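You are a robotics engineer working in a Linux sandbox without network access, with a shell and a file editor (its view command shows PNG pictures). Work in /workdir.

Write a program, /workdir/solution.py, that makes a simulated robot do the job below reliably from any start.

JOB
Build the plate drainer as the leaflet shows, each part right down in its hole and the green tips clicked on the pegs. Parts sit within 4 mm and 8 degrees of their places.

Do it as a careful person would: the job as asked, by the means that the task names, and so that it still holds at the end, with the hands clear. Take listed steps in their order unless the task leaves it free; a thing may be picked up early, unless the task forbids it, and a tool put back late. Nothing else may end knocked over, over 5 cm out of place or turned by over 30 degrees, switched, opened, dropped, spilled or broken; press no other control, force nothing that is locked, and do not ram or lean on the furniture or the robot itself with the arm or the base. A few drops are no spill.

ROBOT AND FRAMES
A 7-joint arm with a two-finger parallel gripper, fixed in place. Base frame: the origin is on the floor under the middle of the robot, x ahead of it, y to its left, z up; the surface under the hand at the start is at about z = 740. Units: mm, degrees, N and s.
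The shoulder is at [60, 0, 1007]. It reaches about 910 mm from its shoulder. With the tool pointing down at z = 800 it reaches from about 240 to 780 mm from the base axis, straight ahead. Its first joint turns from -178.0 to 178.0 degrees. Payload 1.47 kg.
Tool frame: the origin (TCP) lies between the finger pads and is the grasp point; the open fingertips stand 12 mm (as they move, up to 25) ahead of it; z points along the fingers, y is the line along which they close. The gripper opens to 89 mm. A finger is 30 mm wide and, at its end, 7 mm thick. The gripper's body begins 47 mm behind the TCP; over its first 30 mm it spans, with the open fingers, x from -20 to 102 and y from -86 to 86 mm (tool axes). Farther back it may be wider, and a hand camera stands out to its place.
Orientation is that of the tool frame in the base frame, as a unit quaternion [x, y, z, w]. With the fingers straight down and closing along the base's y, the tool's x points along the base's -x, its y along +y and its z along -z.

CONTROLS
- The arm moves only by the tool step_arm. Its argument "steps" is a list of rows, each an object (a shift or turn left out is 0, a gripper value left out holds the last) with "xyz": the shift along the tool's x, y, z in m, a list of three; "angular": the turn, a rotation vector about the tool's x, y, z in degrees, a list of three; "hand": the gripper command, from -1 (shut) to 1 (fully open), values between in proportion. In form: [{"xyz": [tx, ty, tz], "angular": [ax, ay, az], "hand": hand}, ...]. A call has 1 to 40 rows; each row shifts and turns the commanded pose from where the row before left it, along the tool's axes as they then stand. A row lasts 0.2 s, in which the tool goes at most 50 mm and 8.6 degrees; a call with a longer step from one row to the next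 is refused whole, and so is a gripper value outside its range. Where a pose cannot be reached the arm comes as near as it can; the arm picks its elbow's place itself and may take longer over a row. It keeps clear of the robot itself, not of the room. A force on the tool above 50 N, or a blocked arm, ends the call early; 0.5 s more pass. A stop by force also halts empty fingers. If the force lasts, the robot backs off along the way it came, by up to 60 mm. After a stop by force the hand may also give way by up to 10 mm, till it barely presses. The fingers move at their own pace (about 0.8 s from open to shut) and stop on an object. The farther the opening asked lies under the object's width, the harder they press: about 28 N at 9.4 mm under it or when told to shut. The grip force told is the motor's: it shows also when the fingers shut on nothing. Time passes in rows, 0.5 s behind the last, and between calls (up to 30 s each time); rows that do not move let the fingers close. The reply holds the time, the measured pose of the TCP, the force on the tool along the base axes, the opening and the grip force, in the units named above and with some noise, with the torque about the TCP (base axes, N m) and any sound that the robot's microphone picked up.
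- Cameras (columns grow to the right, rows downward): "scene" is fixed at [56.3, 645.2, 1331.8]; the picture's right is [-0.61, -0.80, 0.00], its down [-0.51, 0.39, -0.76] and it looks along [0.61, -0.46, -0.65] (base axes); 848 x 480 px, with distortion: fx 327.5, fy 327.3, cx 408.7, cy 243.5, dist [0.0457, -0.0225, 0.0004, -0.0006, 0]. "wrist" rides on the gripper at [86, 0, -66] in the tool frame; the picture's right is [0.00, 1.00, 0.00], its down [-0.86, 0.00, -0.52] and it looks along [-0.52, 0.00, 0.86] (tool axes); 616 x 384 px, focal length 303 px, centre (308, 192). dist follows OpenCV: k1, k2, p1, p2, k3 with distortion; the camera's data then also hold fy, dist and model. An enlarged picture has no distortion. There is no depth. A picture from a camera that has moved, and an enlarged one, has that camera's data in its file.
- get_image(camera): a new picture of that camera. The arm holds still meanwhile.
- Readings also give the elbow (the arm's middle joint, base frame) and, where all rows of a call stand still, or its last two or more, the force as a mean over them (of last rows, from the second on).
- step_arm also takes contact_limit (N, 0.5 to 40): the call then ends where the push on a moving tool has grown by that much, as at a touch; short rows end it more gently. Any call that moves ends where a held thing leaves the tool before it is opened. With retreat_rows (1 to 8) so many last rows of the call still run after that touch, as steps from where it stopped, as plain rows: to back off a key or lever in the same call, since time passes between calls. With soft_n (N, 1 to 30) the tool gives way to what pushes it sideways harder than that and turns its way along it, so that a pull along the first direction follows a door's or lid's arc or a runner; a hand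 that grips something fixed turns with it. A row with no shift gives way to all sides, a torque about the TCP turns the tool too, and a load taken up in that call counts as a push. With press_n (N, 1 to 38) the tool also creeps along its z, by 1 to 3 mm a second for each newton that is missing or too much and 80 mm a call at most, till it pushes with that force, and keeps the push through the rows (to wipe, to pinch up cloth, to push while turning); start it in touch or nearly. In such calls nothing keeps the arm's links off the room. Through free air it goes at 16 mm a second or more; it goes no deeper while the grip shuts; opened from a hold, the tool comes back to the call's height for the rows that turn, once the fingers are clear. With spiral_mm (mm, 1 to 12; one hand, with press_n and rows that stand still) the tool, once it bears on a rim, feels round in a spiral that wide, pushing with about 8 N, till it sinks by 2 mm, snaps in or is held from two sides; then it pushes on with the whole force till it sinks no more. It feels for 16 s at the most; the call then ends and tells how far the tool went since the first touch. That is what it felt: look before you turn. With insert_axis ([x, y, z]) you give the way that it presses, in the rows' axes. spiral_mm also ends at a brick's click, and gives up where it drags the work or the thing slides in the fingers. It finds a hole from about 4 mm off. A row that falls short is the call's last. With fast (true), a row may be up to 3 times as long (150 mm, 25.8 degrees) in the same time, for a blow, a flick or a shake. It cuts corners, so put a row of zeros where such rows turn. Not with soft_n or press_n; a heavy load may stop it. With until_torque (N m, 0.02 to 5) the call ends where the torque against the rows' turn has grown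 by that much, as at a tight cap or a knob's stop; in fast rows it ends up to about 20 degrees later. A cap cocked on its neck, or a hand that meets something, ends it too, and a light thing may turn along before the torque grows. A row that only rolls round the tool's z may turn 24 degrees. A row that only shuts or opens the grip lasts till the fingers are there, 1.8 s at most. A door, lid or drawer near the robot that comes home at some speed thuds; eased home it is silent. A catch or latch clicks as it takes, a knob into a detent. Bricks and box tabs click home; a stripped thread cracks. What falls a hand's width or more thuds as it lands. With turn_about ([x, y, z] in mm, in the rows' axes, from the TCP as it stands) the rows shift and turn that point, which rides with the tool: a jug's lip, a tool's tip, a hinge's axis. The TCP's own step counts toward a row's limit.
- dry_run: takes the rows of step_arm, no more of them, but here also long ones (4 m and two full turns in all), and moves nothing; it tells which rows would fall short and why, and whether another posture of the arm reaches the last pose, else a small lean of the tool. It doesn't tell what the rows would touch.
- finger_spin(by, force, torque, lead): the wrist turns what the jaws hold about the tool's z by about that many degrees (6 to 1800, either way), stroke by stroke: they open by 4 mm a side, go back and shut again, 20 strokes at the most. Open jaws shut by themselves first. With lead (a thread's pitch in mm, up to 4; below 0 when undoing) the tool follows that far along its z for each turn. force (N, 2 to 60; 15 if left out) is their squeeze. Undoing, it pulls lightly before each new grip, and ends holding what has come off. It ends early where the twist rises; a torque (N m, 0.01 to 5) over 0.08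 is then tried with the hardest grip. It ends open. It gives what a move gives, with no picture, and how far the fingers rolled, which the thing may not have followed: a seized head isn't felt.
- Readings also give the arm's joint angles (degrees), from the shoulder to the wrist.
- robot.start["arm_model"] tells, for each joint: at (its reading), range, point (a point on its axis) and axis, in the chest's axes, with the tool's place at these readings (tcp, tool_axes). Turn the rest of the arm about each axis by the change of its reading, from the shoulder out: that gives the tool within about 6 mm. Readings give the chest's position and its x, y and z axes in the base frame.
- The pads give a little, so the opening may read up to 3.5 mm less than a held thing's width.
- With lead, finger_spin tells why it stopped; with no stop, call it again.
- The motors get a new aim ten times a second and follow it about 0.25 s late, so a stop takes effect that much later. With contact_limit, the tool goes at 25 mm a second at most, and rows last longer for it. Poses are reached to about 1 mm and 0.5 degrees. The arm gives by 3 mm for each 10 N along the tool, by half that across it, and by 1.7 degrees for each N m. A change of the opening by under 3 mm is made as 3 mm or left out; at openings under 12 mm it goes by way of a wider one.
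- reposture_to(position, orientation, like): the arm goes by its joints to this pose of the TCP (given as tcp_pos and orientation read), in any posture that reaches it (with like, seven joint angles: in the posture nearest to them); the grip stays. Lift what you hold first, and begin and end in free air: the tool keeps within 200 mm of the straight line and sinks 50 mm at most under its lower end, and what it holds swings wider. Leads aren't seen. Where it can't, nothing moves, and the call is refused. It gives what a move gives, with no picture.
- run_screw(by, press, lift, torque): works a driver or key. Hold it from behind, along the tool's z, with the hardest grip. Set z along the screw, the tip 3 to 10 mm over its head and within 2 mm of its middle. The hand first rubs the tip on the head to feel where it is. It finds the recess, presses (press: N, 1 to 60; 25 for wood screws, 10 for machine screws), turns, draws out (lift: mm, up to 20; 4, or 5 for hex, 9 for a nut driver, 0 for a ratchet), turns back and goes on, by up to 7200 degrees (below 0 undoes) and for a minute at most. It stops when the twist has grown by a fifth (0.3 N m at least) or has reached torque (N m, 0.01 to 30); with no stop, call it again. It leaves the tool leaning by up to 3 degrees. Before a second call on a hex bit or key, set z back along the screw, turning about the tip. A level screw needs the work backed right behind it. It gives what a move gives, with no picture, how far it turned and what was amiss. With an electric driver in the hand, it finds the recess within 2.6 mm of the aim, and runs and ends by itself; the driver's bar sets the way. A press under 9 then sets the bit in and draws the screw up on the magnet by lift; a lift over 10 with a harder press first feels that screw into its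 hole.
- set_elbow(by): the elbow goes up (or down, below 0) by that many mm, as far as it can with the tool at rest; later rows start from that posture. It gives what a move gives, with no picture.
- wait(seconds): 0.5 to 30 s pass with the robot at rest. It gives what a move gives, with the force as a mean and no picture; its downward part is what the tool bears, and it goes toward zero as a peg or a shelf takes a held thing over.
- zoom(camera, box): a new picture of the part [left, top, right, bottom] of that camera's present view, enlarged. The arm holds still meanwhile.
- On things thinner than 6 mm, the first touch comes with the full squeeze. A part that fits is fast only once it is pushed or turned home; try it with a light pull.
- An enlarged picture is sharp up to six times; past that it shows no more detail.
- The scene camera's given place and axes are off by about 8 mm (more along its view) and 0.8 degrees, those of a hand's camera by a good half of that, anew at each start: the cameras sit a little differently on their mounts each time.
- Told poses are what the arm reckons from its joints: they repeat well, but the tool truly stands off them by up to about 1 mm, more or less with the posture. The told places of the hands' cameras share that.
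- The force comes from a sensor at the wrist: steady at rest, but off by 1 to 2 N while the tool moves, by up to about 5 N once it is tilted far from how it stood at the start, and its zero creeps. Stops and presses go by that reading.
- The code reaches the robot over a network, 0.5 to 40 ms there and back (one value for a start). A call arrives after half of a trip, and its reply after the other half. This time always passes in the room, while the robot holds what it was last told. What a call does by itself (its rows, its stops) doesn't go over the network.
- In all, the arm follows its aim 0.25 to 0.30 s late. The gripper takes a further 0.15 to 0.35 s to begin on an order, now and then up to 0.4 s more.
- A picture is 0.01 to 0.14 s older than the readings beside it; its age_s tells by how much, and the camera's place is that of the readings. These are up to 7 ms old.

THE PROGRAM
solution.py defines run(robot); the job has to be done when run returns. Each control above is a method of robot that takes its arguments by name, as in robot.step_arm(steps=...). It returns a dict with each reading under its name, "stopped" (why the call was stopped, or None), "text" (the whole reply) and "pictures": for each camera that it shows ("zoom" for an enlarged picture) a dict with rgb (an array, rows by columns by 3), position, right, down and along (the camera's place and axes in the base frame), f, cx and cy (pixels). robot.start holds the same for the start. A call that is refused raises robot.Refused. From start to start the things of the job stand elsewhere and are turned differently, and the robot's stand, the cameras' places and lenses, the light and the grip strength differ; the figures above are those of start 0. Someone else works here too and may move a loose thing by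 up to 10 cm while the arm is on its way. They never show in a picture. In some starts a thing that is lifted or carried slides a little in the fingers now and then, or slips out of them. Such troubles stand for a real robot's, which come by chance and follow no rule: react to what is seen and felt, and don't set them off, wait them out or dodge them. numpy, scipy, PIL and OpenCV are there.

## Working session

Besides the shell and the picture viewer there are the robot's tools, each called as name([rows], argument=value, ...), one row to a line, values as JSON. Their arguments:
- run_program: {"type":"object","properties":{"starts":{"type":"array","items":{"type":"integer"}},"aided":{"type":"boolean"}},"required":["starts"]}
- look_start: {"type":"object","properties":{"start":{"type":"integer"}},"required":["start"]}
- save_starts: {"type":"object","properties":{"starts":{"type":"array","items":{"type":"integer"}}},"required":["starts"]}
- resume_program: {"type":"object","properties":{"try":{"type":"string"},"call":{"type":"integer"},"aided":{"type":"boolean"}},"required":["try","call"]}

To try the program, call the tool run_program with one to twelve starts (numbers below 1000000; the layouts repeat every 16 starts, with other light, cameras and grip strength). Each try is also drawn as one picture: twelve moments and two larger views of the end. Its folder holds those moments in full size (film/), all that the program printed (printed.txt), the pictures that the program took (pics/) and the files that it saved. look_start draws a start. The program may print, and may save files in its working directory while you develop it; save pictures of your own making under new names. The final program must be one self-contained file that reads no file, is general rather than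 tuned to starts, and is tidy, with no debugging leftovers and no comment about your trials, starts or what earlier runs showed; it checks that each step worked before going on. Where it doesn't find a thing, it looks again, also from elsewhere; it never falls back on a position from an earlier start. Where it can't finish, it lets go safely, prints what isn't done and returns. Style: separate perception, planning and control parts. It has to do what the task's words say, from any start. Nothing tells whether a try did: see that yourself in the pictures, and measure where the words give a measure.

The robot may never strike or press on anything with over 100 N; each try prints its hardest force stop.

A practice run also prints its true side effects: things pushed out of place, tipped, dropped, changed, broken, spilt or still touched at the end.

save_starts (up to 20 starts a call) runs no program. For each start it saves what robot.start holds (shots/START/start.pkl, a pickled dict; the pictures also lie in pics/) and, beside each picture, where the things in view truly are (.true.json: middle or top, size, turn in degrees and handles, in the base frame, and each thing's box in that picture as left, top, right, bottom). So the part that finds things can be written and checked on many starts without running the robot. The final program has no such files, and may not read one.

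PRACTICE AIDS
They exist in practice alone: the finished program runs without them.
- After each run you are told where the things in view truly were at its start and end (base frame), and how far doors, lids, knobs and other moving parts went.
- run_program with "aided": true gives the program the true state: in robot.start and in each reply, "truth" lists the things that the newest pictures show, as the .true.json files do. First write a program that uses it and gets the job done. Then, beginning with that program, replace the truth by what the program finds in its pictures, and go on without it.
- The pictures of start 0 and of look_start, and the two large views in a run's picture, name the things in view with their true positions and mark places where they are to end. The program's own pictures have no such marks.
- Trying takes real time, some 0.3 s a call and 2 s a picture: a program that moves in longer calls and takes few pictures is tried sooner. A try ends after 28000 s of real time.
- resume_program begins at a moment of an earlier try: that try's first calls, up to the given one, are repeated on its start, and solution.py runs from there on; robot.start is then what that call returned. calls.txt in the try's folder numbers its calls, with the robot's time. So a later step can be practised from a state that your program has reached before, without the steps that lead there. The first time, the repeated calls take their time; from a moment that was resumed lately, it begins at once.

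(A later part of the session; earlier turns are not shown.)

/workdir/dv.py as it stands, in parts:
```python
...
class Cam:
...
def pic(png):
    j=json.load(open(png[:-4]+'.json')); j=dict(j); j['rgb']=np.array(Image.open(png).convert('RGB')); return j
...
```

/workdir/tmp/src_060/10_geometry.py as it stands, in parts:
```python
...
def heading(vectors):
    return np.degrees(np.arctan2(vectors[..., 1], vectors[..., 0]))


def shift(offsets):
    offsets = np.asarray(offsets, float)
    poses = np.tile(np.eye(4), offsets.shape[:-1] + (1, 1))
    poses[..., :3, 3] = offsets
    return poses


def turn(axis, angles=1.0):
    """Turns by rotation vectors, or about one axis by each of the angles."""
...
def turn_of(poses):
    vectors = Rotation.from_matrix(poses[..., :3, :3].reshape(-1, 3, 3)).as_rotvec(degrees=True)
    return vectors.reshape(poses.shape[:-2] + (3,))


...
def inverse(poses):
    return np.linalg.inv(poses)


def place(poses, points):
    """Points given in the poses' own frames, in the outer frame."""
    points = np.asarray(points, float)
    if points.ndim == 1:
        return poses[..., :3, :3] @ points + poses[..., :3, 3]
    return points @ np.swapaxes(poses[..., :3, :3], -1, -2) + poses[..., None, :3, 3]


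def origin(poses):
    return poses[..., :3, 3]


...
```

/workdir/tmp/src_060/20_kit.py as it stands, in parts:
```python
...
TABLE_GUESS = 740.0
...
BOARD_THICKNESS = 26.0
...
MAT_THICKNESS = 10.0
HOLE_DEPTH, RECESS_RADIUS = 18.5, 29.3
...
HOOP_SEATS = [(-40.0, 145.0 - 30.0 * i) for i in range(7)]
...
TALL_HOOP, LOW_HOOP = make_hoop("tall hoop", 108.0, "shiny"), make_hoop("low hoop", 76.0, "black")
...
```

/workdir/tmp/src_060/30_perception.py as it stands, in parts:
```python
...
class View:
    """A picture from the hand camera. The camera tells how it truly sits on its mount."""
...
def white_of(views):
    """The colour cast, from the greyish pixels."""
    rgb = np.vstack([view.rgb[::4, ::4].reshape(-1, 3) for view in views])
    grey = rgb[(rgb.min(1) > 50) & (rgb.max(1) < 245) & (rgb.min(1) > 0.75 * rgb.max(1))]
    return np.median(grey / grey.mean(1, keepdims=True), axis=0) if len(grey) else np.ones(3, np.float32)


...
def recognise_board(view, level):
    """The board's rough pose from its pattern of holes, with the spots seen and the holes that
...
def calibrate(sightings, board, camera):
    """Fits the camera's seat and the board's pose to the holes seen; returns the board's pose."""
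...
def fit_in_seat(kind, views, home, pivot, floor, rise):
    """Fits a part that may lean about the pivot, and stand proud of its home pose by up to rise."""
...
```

```bash
cd /workdir && cat dv.py | head -60; cat mkdev.py; cat src/50_control.py; grep -n "SLIGHT_LEAN\|^PUSHES\|^PROUD" src/*.py
```

```text
import json,glob,pickle,os,time,sys
import numpy as np,cv2
from PIL import Image
from sol import *
np.set_printoptions(precision=2,suppress=True,linewidth=150)
class Cam:
    def __init__(s,error=None,white=None):
        s.error=np.eye(4) if error is None else error; s.white=np.ones(3,np.float32) if white is None else white
def pic(png):
    j=json.load(open(png[:-4]+'.json')); j=dict(j); j['rgb']=np.array(Image.open(png).convert('RGB')); return j
def mkview(t,cam):
    rgb,told,f,c,op=t
    return View(dict(rgb=rgb,right=told[:3,0],down=told[:3,1],along=told[:3,2],position=told[:3,3],f=f,cx=c[0]+.5,cy=c[1]+.5),cam,op)
def survey(path):
    d=pickle.load(open(path,'rb')); cam=Cam(d['error'],d['white'])
    return d['board'],cam,[mkview(t,cam) for t in d['views']]
def draw(view,items,scale=2,crop=None,floor=None):
    im=cv2.resize(view.rgb.astype(np.uint8),None,fx=scale,fy=scale,interpolation=cv2.INTER_CUBIC)
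    for kind,pose,col in items:
        _,px,n,w=view.expect(kind.outline,pose,floor)
        for p in px[w>0]:
            q=((p+.5)*scale-.5); cv2.circle(im,(int(round(q[0])),int(round(q[1]))),0 if scale<3 else 1,col,-1)
    if crop is not None:
        c=(view.project(crop[0])+.5)*scale; r=crop[1]
        im=cv2.getRectSubPix(im,(2*r,2*r),(float(c[0]),float(c[1])))
    return im
def sheet(ims,cols,out='tmp/m.png'):
    h=max(i.shape[0] for i in ims); w=max(i.shape[1] for i in ims); rows=(len(ims)+cols-1)//cols
    S=np.zeros((rows*h,cols*w,3),np.uint8)
    for k,i in enumerate(ims): S[k//cols*h:k//cols*h+i.shape[0],k%cols*w:k%cols*w+i.shape[1]]=i
    Image.fromarray(S).save(out)
NAMES={'cutlery pot':'pot','pot drain insert':'insert','peg tip':'tip','glass peg':'peg','tall plate hoop':'tall hoop','low saucer hoop':'low hoop'}
def truth(st):
    t=json.load(open(glob.glob(f'shots/{st%16}/pics/*scene.true.json')[0]))
    t=t.get('things',t) if isinstance(t,dict) else t
    return [(NAMES[x['name']],np.array(x['centre']),x['tilt'],x['yaw']) for x in t if x['name'] in NAMES]
def nearest(st,kind,pose):
    m=place(pose,kind.middle); c=[(length(x[1]-m),m-x[1],x[2]) for x in truth(st) if x[0]==kind.name]
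    return min(c,key=lambda a:a[0])[1:] if c else None
def offline(st,path=None,cls=None):
    B,cam,vs=survey(path or f'runs/008_start{st}/survey.pkl')
    S=(cls or Surveyor).__new__(cls or Surveyor); start=pickle.load(open(f'shots/{st%16}/start.pkl','rb'))
    S.kinematics=Kinematics(start); S.room=Room(S.kinematics,740.); S.room.board=B; S.room.fixtures=[None]
    S.find_board=lambda: vs[:5]
    sets=[vs[5:8],vs[8:11]]
    S.look_from_round=lambda c,d,n: sets.pop(0) if sets else []
    return S,vs
KN={k.name:k for k in KIT}; KN['board']=BOARD
def load(p):
    d=pickle.load(open(p,'rb')); cam=Cam(d['error'],d['white']); d['vs']=[mkview(t,cam) for t in d['views']]; return d
def state(run,seat='peg1'):
    d=pickle.load(open(f'runs/{run}/state_{seat}.pkl','rb')); R=Room(Kinematics(d['start']),d['level']); R.board=d['board']
    R.parts=[Part(KN[n],p) for n,p,s in d['parts']]; R.supports=[Slab(*s) for s in d['supports']]; R.fixtures=[Slab(*s) for s in d['fixtures']]; R.supports[1]=BoardSlab(R.board)
    seats=leaflet_steps(); old=[f for f in R.fixtures if abs(f.high[0]-57)<.1]
    if old:
        R.fixtures=[f for f in R.fixtures if f not in old]; ps=np.array([f.pose for f in old]); R.supports.append(Slab(shift((*origin(ps).mean(0)[:2],R.table_level+10))@turn(Z,heading(ps[:,:3,0].mean(0))),(*-RACK_HALF,0),(*RACK_HALF,16)))
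    for p,(n,_,s) in zip(R.parts,d['parts']):
        if s: p.seat=[x for x in seats if x.name==s][0]; p.seat.part=p
    return R,Cam(d['error'],d['white']),seats,d
def runviews(run,cam,upto,opening=12.2):
"""mkdev.py [resume=run:seat[:lost]] [drops=all|hoop,peg..] [seed=N] [upto=seatname] [extra=file] -> solution.py for practice"""
import sys,base64,os,pickle
o=dict(a.split('=') for a in sys.argv[1:])
os.system('./build.sh dev_tail.py')
s='\nOPT=%r\n'%o
if 'resume' in o:
    run,seat,*lost=o['resume'].split(':')
    b=open(f'runs/{run}/state_{seat}.pkl','rb').read(); print('call',pickle.loads(b)['call'])
    s+='import base64\nST=pickle.loads(base64.b64decode(%r))\n'%base64.b64encode(b)+'''
_init2=Builder.__init__
def _rinit(s,robot):
    st=dict(ST['start']); st.update(robot.set_elbow(by=0.1) if 'tcp_pos' not in robot.start else robot.start); st['pictures']=robot.get_image(camera='wrist')['pictures']; st['arm_model']=ST['start']['arm_model']; robot.start=st
    _init2(s,robot); R=s.room; KN={k.name:k for k in KIT}
    R.board,R.table_level=ST['board'],ST['level']; R.parts=[Part(KN[n],p) for n,p,_ in ST['parts']]
    R.supports=[Slab(*x) for x in ST['supports']]; R.supports[1]=BoardSlab(R.board); R.fixtures=[Slab(*x) for x in ST['fixtures']]
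    old=[f for f in R.fixtures if abs(f.high[0]-57)<.1]
    if old:
        R.fixtures=[f for f in R.fixtures if f not in old]; ps=np.array([f.pose for f in old]); R.supports.append(Slab(shift((*origin(ps).mean(0)[:2],R.table_level+10))@turn(Z,heading(ps[:,:3,0].mean(0))),(*-RACK_HALF,0),(*RACK_HALF,16)))
    s.camera.error,s.camera.white=ST['error'],ST['white']
    for p,(n,_,name) in zip(R.parts,ST['parts']):
        if name: p.seat=[x for x in s.to_do if x.name==name][0]; p.seat.part=p
    s.survey=lambda:None
    lost=OPT['resume'].split(':')[2:]
    if lost:
        def survey():
            DEV['seat']='lost'; kind=[x for x in s.to_do if x.part is None][0].kind
            p=min([p for p in R.parts if p.kind is kind and p.seat is None],key=lambda p:length((p.middle-origin(s.arm.pose))[:2]) if lost[0]=='near' else length(p.middle-origin(R.board)))
            p.pose=shift((origin(s.arm.pose)-p.middle)*(1,1,0))@p.pose; s.relocate(p)
        s.survey=survey
Builder.__init__=_rinit
'''
s+='''
_fill=Builder.fill
def _fill2(s,seat):
    if DEV.get('done') or seat.part or seat.kind in DEV.setdefault('skip',[]) or (seat.host and not seat.host.part): return
    if OPT.get('keep'):
        try: _fill(s,seat)
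        except Trouble as e:
            print('FAILED',seat.name,e); DEV['skip'].append(seat.kind); DEV['done']=len(DEV['skip'])>=int(OPT['keep']); s.withdraw()
    else: _fill(s,seat)
    if seat.name.replace(' ','')==OPT.get('upto'): DEV['done']=True
Builder.fill=_fill2
'''
if 'drops' in o:
    s+='''
_way=Room.way_out; _follow=Arm.follow; _legs=Room.route
def _way2(s,*a):
    rng=DEV.setdefault('rng',np.random.default_rng(int(OPT.get('seed',0))+int(abs(s.board[0,3])*1000))); name=DEV['seat']
    if name not in DEV.setdefault('dropped',[]) and (OPT['drops']=='all' or any(name.replace(' ','').startswith(k) for k in OPT['drops'].split(','))):
        DEV['dropped'].append(name)
        if rng.random()<float(OPT.get('p',1)): DEV['arm']='early' if rng.random()<float(OPT.get('early',.65)) else 'any'
    return _way(s,*a)
def _legs2(s,*a):
    legs=_legs(s,*a)
    how=DEV.pop('arm',None) if legs else None
    if how: DEV['left']=int(DEV['rng'].integers(0,min(sum(map(len,legs)),5 if how=='early' else 99)))
    return legs
def _follow2(s,poses,**k):
    if 'left' not in DEV: return _follow(s,poses,**k)
    n=DEV.pop('left')
    if n>=len(poses): DEV['left']=n-len(poses); return _follow(s,poses,**k)
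    step=s.step; B=DEV['B']
    def st(rows,**k):
        rows[max(0,n-2)]['hand']=min(1,2*(B.grasp.width+8)/WIDEST-1); return step(rows,**k)
    s.step=st; _follow(s,poses[:n+1],**k); del s.step
    s.step([{}]*3); print('DROP',DEV['seat'],_inb(origin(s.pose)).round()); s.grip(0.0); return False
Room.way_out=_way2; Room.route=_legs2; Arm.follow=_follow2
'''
if 'extra' in o: s+=open(o['extra']).read()
open('solution.py','a').write(s)
# =============================================================================
# Control
# =============================================================================

GIVE = 0.7  # mm that the arm yields to each newton, pressing down
STRETCHED = 23.0  # the elbow joint's reading with the arm straight


class Arm:
    """Moves the tool and the fingers, and keeps track of the commanded pose."""

    def __init__(self, robot):
        self.robot, self.reply = robot, robot.start
        self.aim, self.snaps, self.unloaded = self.pose, 0, 0.0

    @property
    def pose(self):
        pose = shift(self.reply["tcp_pos"])
        pose[:3, :3] = Rotation.from_quat(self.reply["orientation"]).as_matrix()
        return pose

    @property
    def opening(self):
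        return self.reply["width"]

    def step(self, rows, **options):
        self.reply = self.robot.step_arm(steps=rows, **options)
        self.snaps += "snap" in (self.reply.get("heard") or "")
        return not self.reply["stopped"]

    def is_at(self, goal):
        miss = inverse(goal) @ self.pose
        return length(origin(miss)) < 4 and length(turn_of(miss)) < 2

    def follow(self, poses, **options):
        """Goes through the poses; False if something stopped the arm."""
        moves = inverse(np.concatenate([self.aim[None], poses[:-1]])) @ poses
        rows = [{"xyz": (origin(move) / 1000).tolist(), "angular": turn_of(move).tolist()} for move in moves]
        for first in range(0, len(rows), 40):
            if not self.step(rows[first:first + 40], **options):
                self.aim = self.pose
                return False
        # The commanded pose isn't told; lean the reckoning of it toward the readings.
        miss = inverse(poses[-1]) @ self.pose
        share = 0.3 if length(origin(miss)) < 1.5 else 1.0
        self.aim = poses[-1] @ shift(share * origin(miss)) @ turn(share * turn_of(miss))
        return True

    def move(self, goal, step=45.0, **options):
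        return self.follow(straight(self.aim, goal, step), **options)

    def reposture(self, goal, joints):
        """Takes the posture nearest to these joint angles, if the arm can."""
        try:
            self.reply = self.robot.reposture_to(position=origin(goal).tolist(), like=joints.tolist(),
                                                 orientation=Rotation.from_matrix(goal[:3, :3]).as_quat().tolist())
        except self.robot.Refused:
            self.reply = self.robot.set_elbow(by=200)
        self.aim = self.pose

    def tare(self):
        self.unloaded = self.reply["wrist_force"][2]

    def bearing_down(self, force):
        """The options for rows in which the tool pushes down with the force."""
        return {"press_n": float(np.clip(force + self.unloaded, 1, 38)),
                "insert_axis": (self.aim[:3, :3].T @ -Z).tolist()}

    def press(self, force, way):
        """Creeps down till the tool pushes with the force or has gone at least that way."""
        level = self.pose[2, 3]
        for _ in range(4):
            free = self.step([{}] * int(np.clip(5 + way / 2.5, 6, 40)), **self.bearing_down(force))
            push = self.reply["wrist_force"][2] - self.unloaded
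            if not free or push > 0.75 * force or level - self.pose[2, 3] > way:
                break
        self.aim = shift((self.pose[2, 3] - GIVE * max(0.0, push) - self.aim[2, 3]) * Z) @ self.aim

    def ease(self):
        """Takes most of the push off, and with it the bend that it has put into the arm."""
        self.press(2.6, 5.0)

    def grip(self, opening):
        self.step([{"hand": float(np.clip(2 * opening / WIDEST - 1, -1, 1))}])
        return self.opening


class Lost(Trouble):
    """A part isn't where it was thought to be."""

    def __init__(self, part):
        super().__init__(f"the {part.kind.name} was lost")
        self.part = part


class UpsideDown(Trouble):
    """The peg or the pot that is to take a part stands on its head."""


class Mover:
    """Moves the hand through the room, with or without a part in it."""

    def __init__(self, robot):
        self.arm = Arm(robot)
        self.kinematics = Kinematics(robot.start)
        self.room = Room(self.kinematics, TABLE_GUESS)
        self.held = self.grasp = self.in_tool = None

    @property
    def held_pose(self):
        return self.arm.pose @ self.in_tool

    def check_hold(self):
        if self.held and self.arm.reply["stopped"]:
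            self.arm.grip(0.0)
        if self.held and self.arm.opening < 0.7 * self.grasp.width:
            part, self.held = self.held, None
            part.pose = self.held_pose
            raise Lost(part)

    def carry(self, goal, step=45.0, **options):
        """A short straight move with a part in the fingers."""
        self.arm.move(goal, step, **options)
        self.check_hold()

    def follow_route(self, goal):
        arm = self.arm
        twist, wrist = self.kinematics.twist(arm.aim), -arm.reply["joint angles"][6]
        legs = self.room.route(arm.aim, wrist + wrap(twist - wrist), goal, arm.opening, self.held, self.in_tool)
        for leg in legs or ():
            arm.follow(leg)
            self.check_hold()
            if not arm.is_at(leg[-1]):
                return False
        return legs is not None

    def straighten(self, allowed):
        """The upper arm winds round as the arm works. Past the allowed angle it is unwound, high over the table."""
        arm, kinematics = self.arm, self.kinematics
        if abs(arm.reply["joint angles"][2]) >= allowed:
            above = shift(kinematics.shoulder) @ turn(Z, kinematics.bearing(arm.aim)) @ shift((430, 0, 80)) @ DOWN
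            if not self.follow_route(above):
                arm.move(shift((above[2, 3] - arm.aim[2, 3]) * Z) @ arm.aim)
            # An elbow that has swung through its stretched position is first bent back on the spot.
            for goal in (arm.pose, above) if arm.reply["joint angles"][3] < STRETCHED else (above,):
                arm.reposture(goal, kinematics.solve(goal[None])[0][0])
            self.check_hold()

    def try_travel(self, goal):
        """Goes to the goal round all that is in the way; False if the arm finds no way."""
        if self.held is None:
            self.straighten(75)
        if self.follow_route(goal):
            return True
        self.straighten(0)
        return self.follow_route(goal)

    def travel(self, goal):
        if not self.try_travel(goal):
            raise Trouble("the hand finds no way to its goal")


class Camera:
    """The camera on the hand."""

    def __init__(self, robot, arm):
        self.robot, self.arm = robot, arm
        self.error, self.white = np.eye(4), np.ones(3, np.float32)
        self.whole = View(robot.start["pictures"]["wrist"], self, arm.opening)

    def look(self):
        return View(self.robot.get_image(camera="wrist")["pictures"]["wrist"], self, self.arm.opening)

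    def look_at(self, points, margin):
        """An enlarged picture that holds the points and margin mm round them."""
        local = place(inverse(self.arm.pose @ CAMERA_IN_TOOL @ self.error), points)
        pixels, rim = self.whole.pixels(local), margin * self.whole.focal / np.maximum(local[:, 2:], 30)
        size = np.array(self.whole.rgb.shape[1::-1], float)
        low, high = np.clip((pixels - rim).min(0), 0, size), np.clip((pixels + rim).max(0), 0, size)
        share = max(((high - low) / size).max(), 1 / 6)
        if share > 0.9:
            return self.look()
        corner = np.clip((low + high - size * share) / 2, 0, size * (1 - share))
        reply = self.robot.zoom(camera="wrist", box=[round(v) for v in (*corner, *(corner + size * share))])
        return View(reply["pictures"]["zoom"], self, self.arm.opening)


src/60_job.py:6:PUSHES, CLICK_PUSHES, FINGERTIP_PUSHES = (8.0, 14.0), (14.0, 17.0, 20.0), (16.0, 22.0, 28.0, 34.0)
src/60_job.py:7:PROUD, SLIGHT_LEAN = 2.4, 1.0
src/70_build.py:324:            if abs(lean) < SLIGHT_LEAN:
```

```bash
cd /workdir && python3 - <<'E'
from PIL import Image, ImageDraw
ns=[238,251,264,276,289,302,314,327,340,352,365,389]
W,H=400,300
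im=Image.new('RGB',(W*4,H*3))
for i,n in enumerate(ns):
    p=Image.open(f'runs/060_start241/pics/{n:03d}_zoom.png').convert('RGB'); p.thumbnail((W,H))
    ImageDraw.Draw(p).text((3,3),str(n),fill=(255,0,0))
    im.paste(p,(W*(i%4),H*(i//4)))
im.save('tmp/lean241.png')
E
python3 - <<'E'
# count of zoom pictures per natural run, as a sign of how many re-standings there were
import glob,os,re
for d in sorted(glob.glob('/workdir/runs/0[56][0-9]_start*')):
    r=os.path.basename(d)
    if r[:3] in ('050','056','057','060'):
        c=open(d+'/calls.txt').read().split('\n')
        print(r, int(r.split('start')[1])%16, len(c), sum('zoom' in x for x in c), end=' | ')
E
```

```text
050_start196 4 573 82 | 050_start197 5 481 72 | 050_start198 6 440 70 | 050_start199 7 472 72 | 050_start200 8 420 62 | 050_start201 9 454 64 | 050_start202 10 269 38 | 050_start203 11 435 64 | 050_start204 12 570 81 | 050_start205 13 456 72 | 050_start206 14 426 62 | 050_start207 15 399 58 | 056_start208 0 538 86 | 056_start209 1 434 65 | 056_start210 2 426 63 | 056_start211 3 485 79 | 056_start212 4 463 70 | 056_start213 5 392 58 | 056_start214 6 480 76 | 056_start215 7 396 58 | 056_start216 8 462 67 | 056_start217 9 433 63 | 056_start218 10 503 77 | 056_start219 11 449 69 | 057_start220 12 398 60 | 057_start221 13 448 66 | 057_start222 14 497 74 | 057_start223 15 454 68 | 057_start224 0 556 83 | 057_start225 1 457 66 | 057_start226 2 469 71 | 057_start227 3 500 82 | 057_start228 4 679 99 | 057_start229 5 458 67 | 057_start231 7 407 60 | 057_start234 10 524 81 | 060_start230 6 459 72 | 060_start232 8 468 70 | 060_start233 9 513 75 | 060_start235 11 481 73 | 060_start236 12 437 61 | 060_start237 13 433 65 | 060_start238 14 412 61 | 060_start239 15 451 68 | 060_start240 0 460 70 | 060_start241 1 513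 79 | 060_start242 2 549 84 | 060_start244 4 502 77 | 
```

View /workdir/tmp/lean241.png

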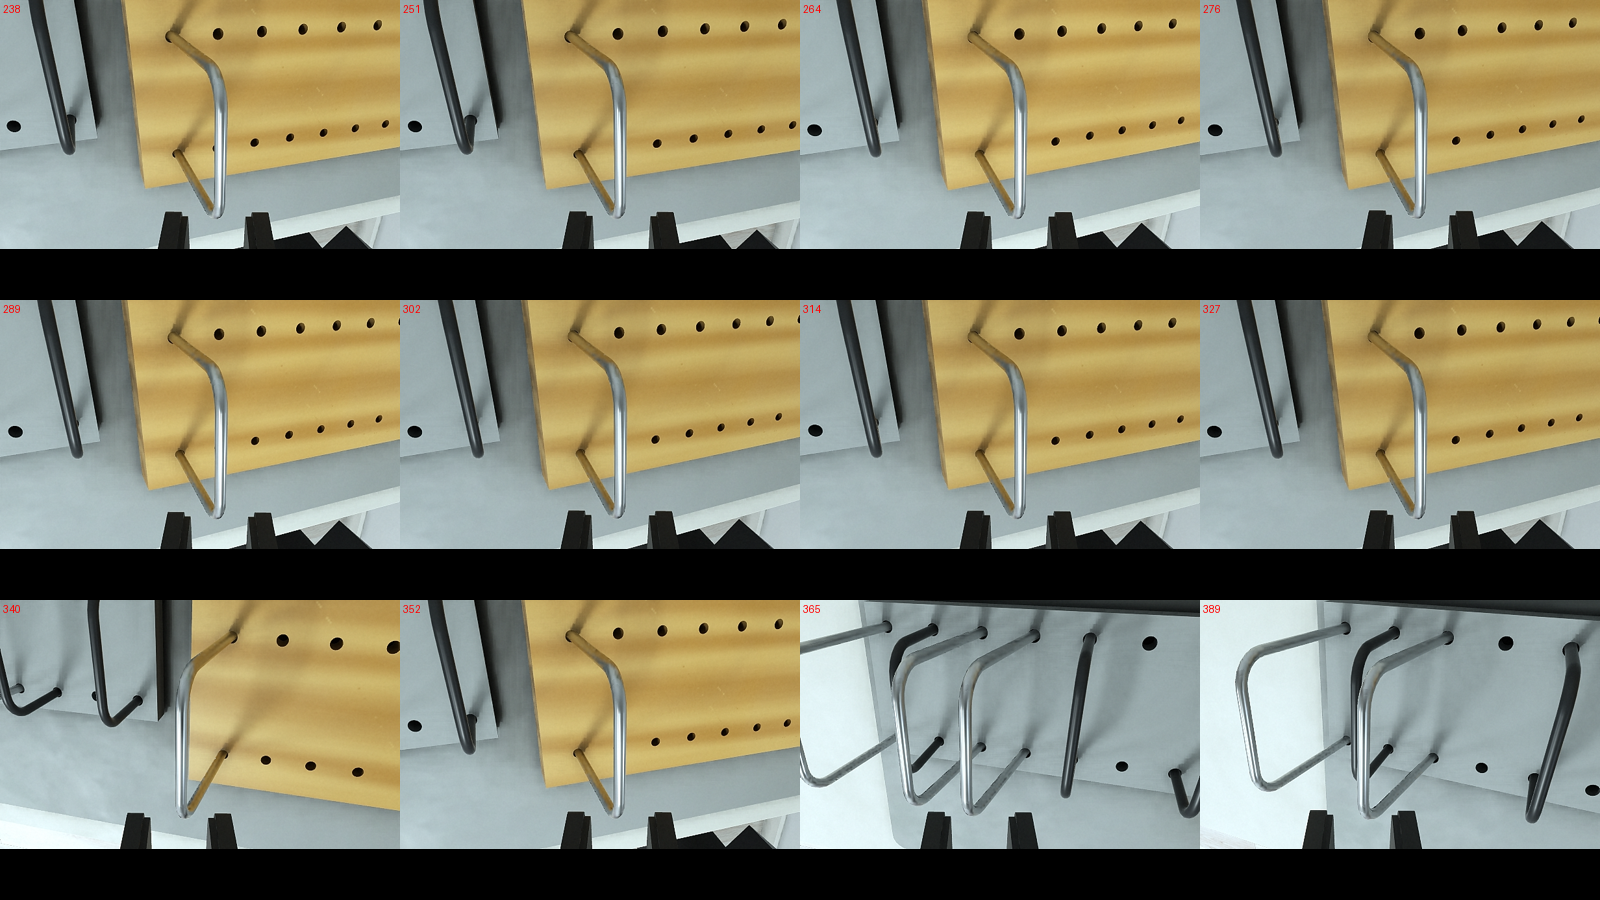

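```bash
cd /workdir && sed -n 60,200p dv.py; cat tmp/t212.py | head -60; grep -n "def fit_in_seat" -A32 src/30_perception.py; grep -n "def find_board" -B2 -A40 src/60_job.py
```

```text
def runviews(run,cam,upto,opening=12.2):
    fs=[f for f in sorted(glob.glob(f'runs/{run}/pics/*.png')) if 'scene' not in f]
    return [View(pic(f),cam,opening) for f in fs[:upto]],fs[:upto]
from dv import *
import re
KN={k.name:k for k in KIT}
def one(f):
    D=pickle.load(open(f,'rb')); run=os.path.dirname(f)
    ST=pickle.load(open(sorted(glob.glob(run+'/state_*.pkl'))[0],'rb'))
    if not D['items'] or not D['items'][0][0].endswith('hoop'): return
    name,pose=D['items'][0]; kind=KN[name]
    if axis_z(pose)[2]<0.9: return
    cam=Cam(D['error'],D['white']); views=[mkview(t,cam) for t in D['views']]
    t=time.process_time()
    foot = shift((*origin(pose)[:2], ST['level'] + MAT_THICKNESS))
    r=fit_in_holder(kind, views, foot @ turn(Z, heading(pose[:3, 0])))
    inb=lambda p: place(inverse(D['board'])@p,kind.middle).round(0)
    return '%s %s wire %.2f %s %d -> racked %.2f v%d %s %d  %.1fs'%(f[5:],name[:4],wire_shares(kind,views,pose[None])[0],inb(pose),angle_between(axis_z(pose),Z),r.quality,r.views,inb(r.pose),angle_between(axis_z(r.pose),Z),time.process_time()-t)
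fs=sorted(glob.glob('runs/059_start225/o*hoop*_hunt.pkl')+glob.glob('runs/059_start225/o*hoop*_inspect.pkl'))
fs+=sorted(glob.glob('runs/059_start228/o0[1-3]*hoop1_hunt.pkl')+glob.glob('runs/059_start228/o0[1-3]*hoop1_inspect.pkl'))
fs+=sorted(glob.glob('runs/0[3-5][0-8]_start*/o*hoop*_inspect.pkl'))
for f in fs:
    try: r=one(f)
    except Exception as e: r=None
    if r: print(r,flush=True)
529:def fit_in_seat(kind, views, home, pivot, floor, rise):
530-    """Fits a part that may lean about the pivot, and stand proud of its home pose by up to rise."""
531-    leans = span(-4, 4, 2)
532-    guesses = variants(home, pivot, z=span(0, rise, 2), about_x=leans, about_y=leans if kind.round else [0])
533-    spread = (0.7, 0.7, 0.2 + rise / 3, *((1.5, 1.5, 0.01) if kind.round else (3, 1, 0.2)))
534-    searched = best_fit(kind, views, guesses, 1.5, spread, floor, pivot, home)
535-    direct = refine(kind, views, home, spread, pivot, floor=floor, reaches=(4.0, 3.0, 2.0, 1.2, 0.8))
536-    return searched if searched.quality > direct.quality + 0.02 else direct
537-
538-
539-def fit_in_hand(kind, views, expected, pads, doubt, squeeze):
540-    """Fits a held part: where it is expected, its height doubted by so many mm, or else wherever it may have
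541-    slid. The pads' frame has x along the rod held and y across the pads, which leave it no play about z.
542-    They narrow the part by a share of its width, the squeeze."""
543-    squashed = inverse(expected) @ pads @ np.diag([1, 1 - squeeze, 1 + squeeze / 4, 1]) @ inverse(pads) @ expected
544-    expected = expected @ squashed
545-    shifts = np.where(abs(pads[2, :3]) > 0.7, doubt, (2.0, 0.8, 2.0))
546-    turns = np.array([0.01 if kind.round else 4, 3, 0.4 if kind in HELD_UPRIGHT else 1.5])
547-    freedom = np.minimum(1, np.r_[shifts / 2, turns / 3])
548-    rough = home_in(partial(agreement, kind, views), kind, expected, 2.5, freedom, pads)
549-    fit = max((refine(kind, views, pose, np.r_[shifts, turns], pads, expected) for pose in (expected, rough)),
550-              key=lambda fit: fit.quality)
551-    # A peg that has slid along itself still fits well, as its sides make up most of its outline.
552-    sure, steps = (0.9, 8) if kind is PEG else (0.8, 4)
553-    for doubtful, way, swung, blur in ((sure, 3, 21, 2.5), (0.6, 4, 60, 4.0)):
554-        if fit.quality < doubtful:
555-            lengthwise, sideways = (np.arange(-count, count + 1) * way for count in (steps, 4))
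556-            swings = np.linspace(-swung, swung, 15 if swung < 30 else 21)
557-            guesses = variants(expected, pads, lengthwise, [0], sideways, [0] if kind.round else swings, swings)
558-            slid = best_fit(kind, views, guesses, blur, (4, 0.8, 4, *(turns * (1, 2, 1))), frame=pads)
559-            fit = slid if slid.quality > fit.quality + 0.1 else fit
560-    fit.pose = fit.pose @ inverse(squashed)
561-    return fit
30-        return views
31-
32:    def find_board(self):
33-        room, level = self.room, TABLE_GUESS + MAT_THICKNESS + BOARD_THICKNESS
34-        # Until the table has been seen, the hand stays above anything that may stand on it.
35-        room.fixtures = [Slab(shift((0, 0, level)), (-3000, -3000, -50), (3000, 3000, 110))]
36-        self.arm.grip(12.0)
37-        seen = recognise_board(self.camera.whole, level)
38-        hints = [spot for name in ("wrist", "scene") for spot in wood_centres(self.start["pictures"][name], level)]
39-        hints += [place(shift(self.kinematics.shoulder * (1, 1, 0)) @ turn(Z, bearing), (470, 0, level))
40-                  for bearing in (0, 40, 80, 120, -40, -80, -120)]
41-        while seen is None and hints:
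42-            spot = hints.pop(0)
43-            if length((spot - self.kinematics.shoulder)[:2]) < 750:
44-                for view in self.look_from_round(spot, 380, 1):
45-                    seen = recognise_board(view, level)
46-        if seen is None:
47-            raise Trouble("the board was not found")
48-        board, side, sightings = seen[0], np.sign(self.kinematics.twist(self.arm.aim)), []
49-        for twist, tilt, distance in ((120, 0, 350), (75, 25, 450), (25, -12, 340), (-15, 20, 260), (-70, 5, 400),
50-                                      (-20, 0, 380), (20, 15, 300), (50, 0, 400)):
51-            tool = looking_at(origin(board), distance, self.kinematics.bearing(board) + side * twist, tilt)
52-            if len(sightings) < 5 and np.isfinite(room.costs(tool[None, None], 12.0)[0]) and self.try_travel(tool):
53-                view = self.camera.look()
54-                seen = recognise_board(view, level)
55-                sightings += [(view, *seen[1:])] if seen else []
56-        if len(sightings) < 3:
57-            raise Trouble("the board's holes show in too few pictures")
58-        views = [sighting[0] for sighting in sightings]
59-        self.camera.white = white_of(views)
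60-        room.board = calibrate(sightings, board, self.camera)
61-        for view in views:
62-            view.forget()
63-        return views
64-
65-    def map_table(self, views):
66-        """Enters the table, the mat, the board and the leaflet's stand in the room."""
67-        room, board = self.room, self.room.board
68-        room.table_level = board[2, 3] - BOARD_THICKNESS - MAT_THICKNESS
69-        mat = Slab(find_mat(views, board).pose, (*-MAT_HALF, -MAT_THICKNESS), (*MAT_HALF, 0))
70-        room.supports = [mat, BoardSlab(board)]
71-        room.fixtures += [Slab(board, (left, near, -50), (3000, far, 3000)) for left, near, far in
72-                          ((WORK_HIGH[0], -3000, 3000), (-3000, -3000, WORK_LOW[1]), (-3000, WORK_HIGH[1], 3000))]
```

```bash
cd /workdir && cat > tmp/t213.py <<'E'
from dv import *
run=sys.argv[1]; which=[int(a) for a in sys.argv[2].split(',')]; lo,hi=int(sys.argv[3]),int(sys.argv[4])
fs=[f for f in sorted(glob.glob(f'runs/{run}/pics/*.png')) if 'scene' not in f]
cam=Cam(); level=TABLE_GUESS + MAT_THICKNESS + BOARD_THICKNESS
s=[]
for f in fs[1:7]:
    v=View(pic(f),cam,12.2); seen=recognise_board(v,level)
    if seen and len(s)<5: s.append((v,*seen[1:])); b=seen[0]
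cam.white=white_of([x[0] for x in s]); board=calibrate(s,b,cam); print(origin(board))
for f in fs:
    n=int(os.path.basename(f)[:3])
    if not lo<=n<=hi: continue
    v=View(pic(f),cam,18.0); out=[]
    for h in which:
        mouth=shift(place(board,(*HOOP_SEATS[h-1],0)))@turn(Z,heading(board[:3,0])); home=mouth@shift(-HOLE_DEPTH*Z)
        try:
            fit=fit_in_seat(TALL_HOOP,[v],home,home,mouth[2,3],0)
            if fit.quality>0.35: out.append('h%d q%.2f lean %.2f off %s'%(h,fit.quality,turn_of(inverse(home)@fit.pose)[0],(place(inverse(home)@fit.pose,TALL_HOOP.middle)-TALL_HOOP.middle).round(1)))
        except Exception as e: pass
    if out: print(n,*out,flush=True)
E
time PYTHONPATH=. python3 tmp/t213.py 060_start241 1,2 236 480; sed -n 205,330p runs/060_start241/calls.txt | awk '{printf "%s:%s(%s) ", $1,$4,$2}'
```

```text
205:step_arm(319.7) 206:step_arm(321.9) 207:step_arm(323.0) 208:step_arm(323.9) 209:step_arm(325.7) 210:step_arm(327.6) 211:step_arm(328.7) 212:step_arm(330.0) 213:zoom(330.0) 214:step_arm(331.1) 215:step_arm(332.0) 216:zoom(332.1) 217:step_arm(333.9) 218:step_arm(336.1) 219:step_arm(337.4) 220:step_arm(338.5) 221:step_arm(340.3) 222:step_arm(342.2) 223:step_arm(343.3) 224:step_arm(344.7) 225:zoom(344.7) 226:step_arm(345.8) 227:step_arm(346.5) 228:zoom(346.5) 229:step_arm(348.5) 230:step_arm(350.7) 231:step_arm(352.0) 232:step_arm(352.7) 233:step_arm(354.5) 234:step_arm(356.4) 235:step_arm(357.3) 236:step_arm(358.7) 237:zoom(358.7) 238:step_arm(359.8) 239:step_arm(360.7) 240:zoom(360.7) 241:step_arm(362.6) 242:step_arm(364.8) 243:step_arm(366.1) 244:step_arm(367.0) 245:step_arm(368.8) 246:step_arm(370.7) 247:step_arm(371.8) 248:step_arm(373.1) 249:zoom(373.1) 250:step_arm(374.2) 251:step_arm(375.1) 252:zoom(375.1) 253:step_arm(377.0)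 254:step_arm(379.2) 255:step_arm(380.5) 256:step_arm(381.4) 257:step_arm(383.1) 258:step_arm(385.1) 259:step_arm(386.2) 260:step_arm(387.6) 261:zoom(387.6) 262:step_arm(388.6) 263:step_arm(389.6) 264:zoom(389.6) 265:step_arm(391.6) 266:step_arm(393.7) 267:step_arm(395.1) 268:step_arm(396.2) 269:step_arm(397.9) 270:step_arm(399.8) 271:step_arm(401.0) 272:step_arm(402.3) 273:zoom(402.3) 274:step_arm(403.4) 275:step_arm(404.1) 276:zoom(404.1) 277:step_arm(406.0) 278:step_arm(408.1) 279:step_arm(409.5) 280:step_arm(410.4) 281:step_arm(412.1) 282:step_arm(414.1) 283:step_arm(415.2) 284:step_arm(416.7) 285:zoom(416.7) 286:step_arm(417.8) 287:step_arm(418.7) 288:zoom(418.7) 289:step_arm(420.6) 290:step_arm(422.7) 291:step_arm(423.9) 292:step_arm(425.0) 293:step_arm(426.7) 294:step_arm(428.6) 295:step_arm(429.8) 296:step_arm(431.1) 297:zoom(431.1) 298:step_arm(432.3) 299:step_arm(433.9) 300:zoom(433.9) 301:step_arm(435.8) 302:step_arm(437.9) 303:step_arm(439.0) 304:step_arm(440.4) 305:step_arm(442.1) 306:step_arm(444.0) 307:step_arm(445.1) 308:step_arm(446.5) 309:zoom(446.5) 310:step_arm(447.5) 311:step_arm(449.2) 312:zoom(449.2) 313:step_arm(451.1) 314:step_arm(453.3) 315:step_arm(454.6) 316:step_arm(455.5) 317:step_arm(457.2) 318:step_arm(459.2) 319:step_arm(460.3) 320:step_arm(461.6) 321:zoom(461.6) 322:step_arm(462.8) 323:step_arm(464.4) 324:zoom(464.4) 325:step_arm(466.7) 326:step_arm(468.8) 327:step_arm(470.1) 328:step_arm(471.3) 329:step_arm(474.3) 330:step_arm(475.9) Traceback (most recent call last):
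  File "/workdir/tmp/t213.py", line 1, in <module>
    from dv import *
  File "/workdir/dv.py", line 2, in <module>
    import numpy as np,cv2
ModuleNotFoundError: No module named 'cv2'

real	0m0.514s
user	0m0.284s
sys	0m0.033s
```

```bash
cd /workdir && time PYTHONPATH=.:$PYTHONPATH python3 tmp/t213.py 060_start241 1,2 236 480
```

```text
[285.95 492.03 777.21]
238 h1 q0.89 lean 1.40 off [ 0.4 -1.6 -0. ]
248 h1 q0.91 lean 3.30 off [-0.2 -3.1 -0. ]
251 h1 q0.89 lean 3.06 off [ 0.1 -2.8 -0.1]
260 h1 q0.91 lean -1.55 off [ 0.2  1.3 -0. ]
264 h1 q0.91 lean -1.57 off [ 0.3  1.3 -0. ]
273 h1 q0.89 lean -1.66 off [ 0.2  1.4 -0. ]
276 h1 q0.90 lean -1.65 off [ 0.2  1.3 -0. ]
286 h1 q0.90 lean -2.09 off [ 0.6  1.8 -0. ]
289 h1 q0.87 lean -2.07 off [ 0.6  1.7 -0. ]
299 h1 q0.86 lean -2.84 off [ 0.3  2.4 -0.1]
302 h1 q0.89 lean -2.92 off [ 0.3  2.3 -0.1]
311 h1 q0.90 lean -1.70 off [ 0.3  1.4 -0. ]
314 h1 q0.91 lean -1.81 off [ 0.2  1.7 -0. ]
324 h1 q0.90 lean -2.53 off [ 0.2  2.  -0.1]
327 h1 q0.90 lean -2.53 off [ 0.   2.1 -0. ]
337 h1 q0.88 lean -4.43 off [ 0.4  3.5 -0.2]
340 h1 q0.83 lean -3.95 off [ 0.4  3.  -0.1]
349 h1 q0.81 lean 1.63 off [ 0.2 -1.7 -0. ]
352 h1 q0.89 lean 1.47 off [ 0.1 -1.7 -0. ]
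362 h1 q0.90 lean -2.61 off [ 0.6  2.  -0.1]
374 h1 q0.68 lean -2.52 off [-0.1  2.  -0. ] h2 q0.42 lean -0.86 off [-1.2  0.4 -0. ]
386 h1 q0.83 lean -3.29 off [ 0.4  2.9 -0.1] h2 q0.89 lean -0.01 off [-0.6 -0.4 -0. ]
398 h1 q0.73 lean -3.38 off [ 0.3  3.2 -0.1] h2 q0.71 lean 0.12 off [-0.6 -0.4 -0. ]
409 h1 q0.84 lean -3.67 off [ 0.4  3.1 -0.1] h2 q0.79 lean 0.05 off [-0.7 -0.5 -0. ]
424 h1 q0.73 lean -3.41 off [ 0.5  3.2 -0. ] h2 q0.75 lean 0.06 off [-0.7 -0.6  0. ]
435 h1 q0.77 lean -3.84 off [0.6 3.5 0. ] h2 q0.82 lean -0.02 off [-0.5 -0.4  0.1]
438 h1 q0.80 lean -3.93 off [ 0.5  3.5 -0.1] h2 q0.79 lean 0.06 off [-0.4 -0.3  0. ]
447 h1 q0.84 lean -3.87 off [ 0.6  3.4 -0.1] h2 q0.83 lean 0.20 off [-0.4 -0.5 -0. ]
459 h1 q0.74 lean -3.31 off [ 0.5  3.  -0.1] h2 q0.82 lean 0.13 off [-0.7 -0.5 -0. ]
460 h1 q0.79 lean -3.99 off [ 0.7  3.7 -0.1] h2 q0.83 lean 0.02 off [-0.3 -0.2  0. ]
471 h1 q0.65 lean -2.67 off [ 1.5  2.7 -0.1] h2 q0.75 lean 0.09 off [-0.1 -0.2 -0. ]
real	0m14.752s
user	0m8.449s
sys	0m0.373s
```

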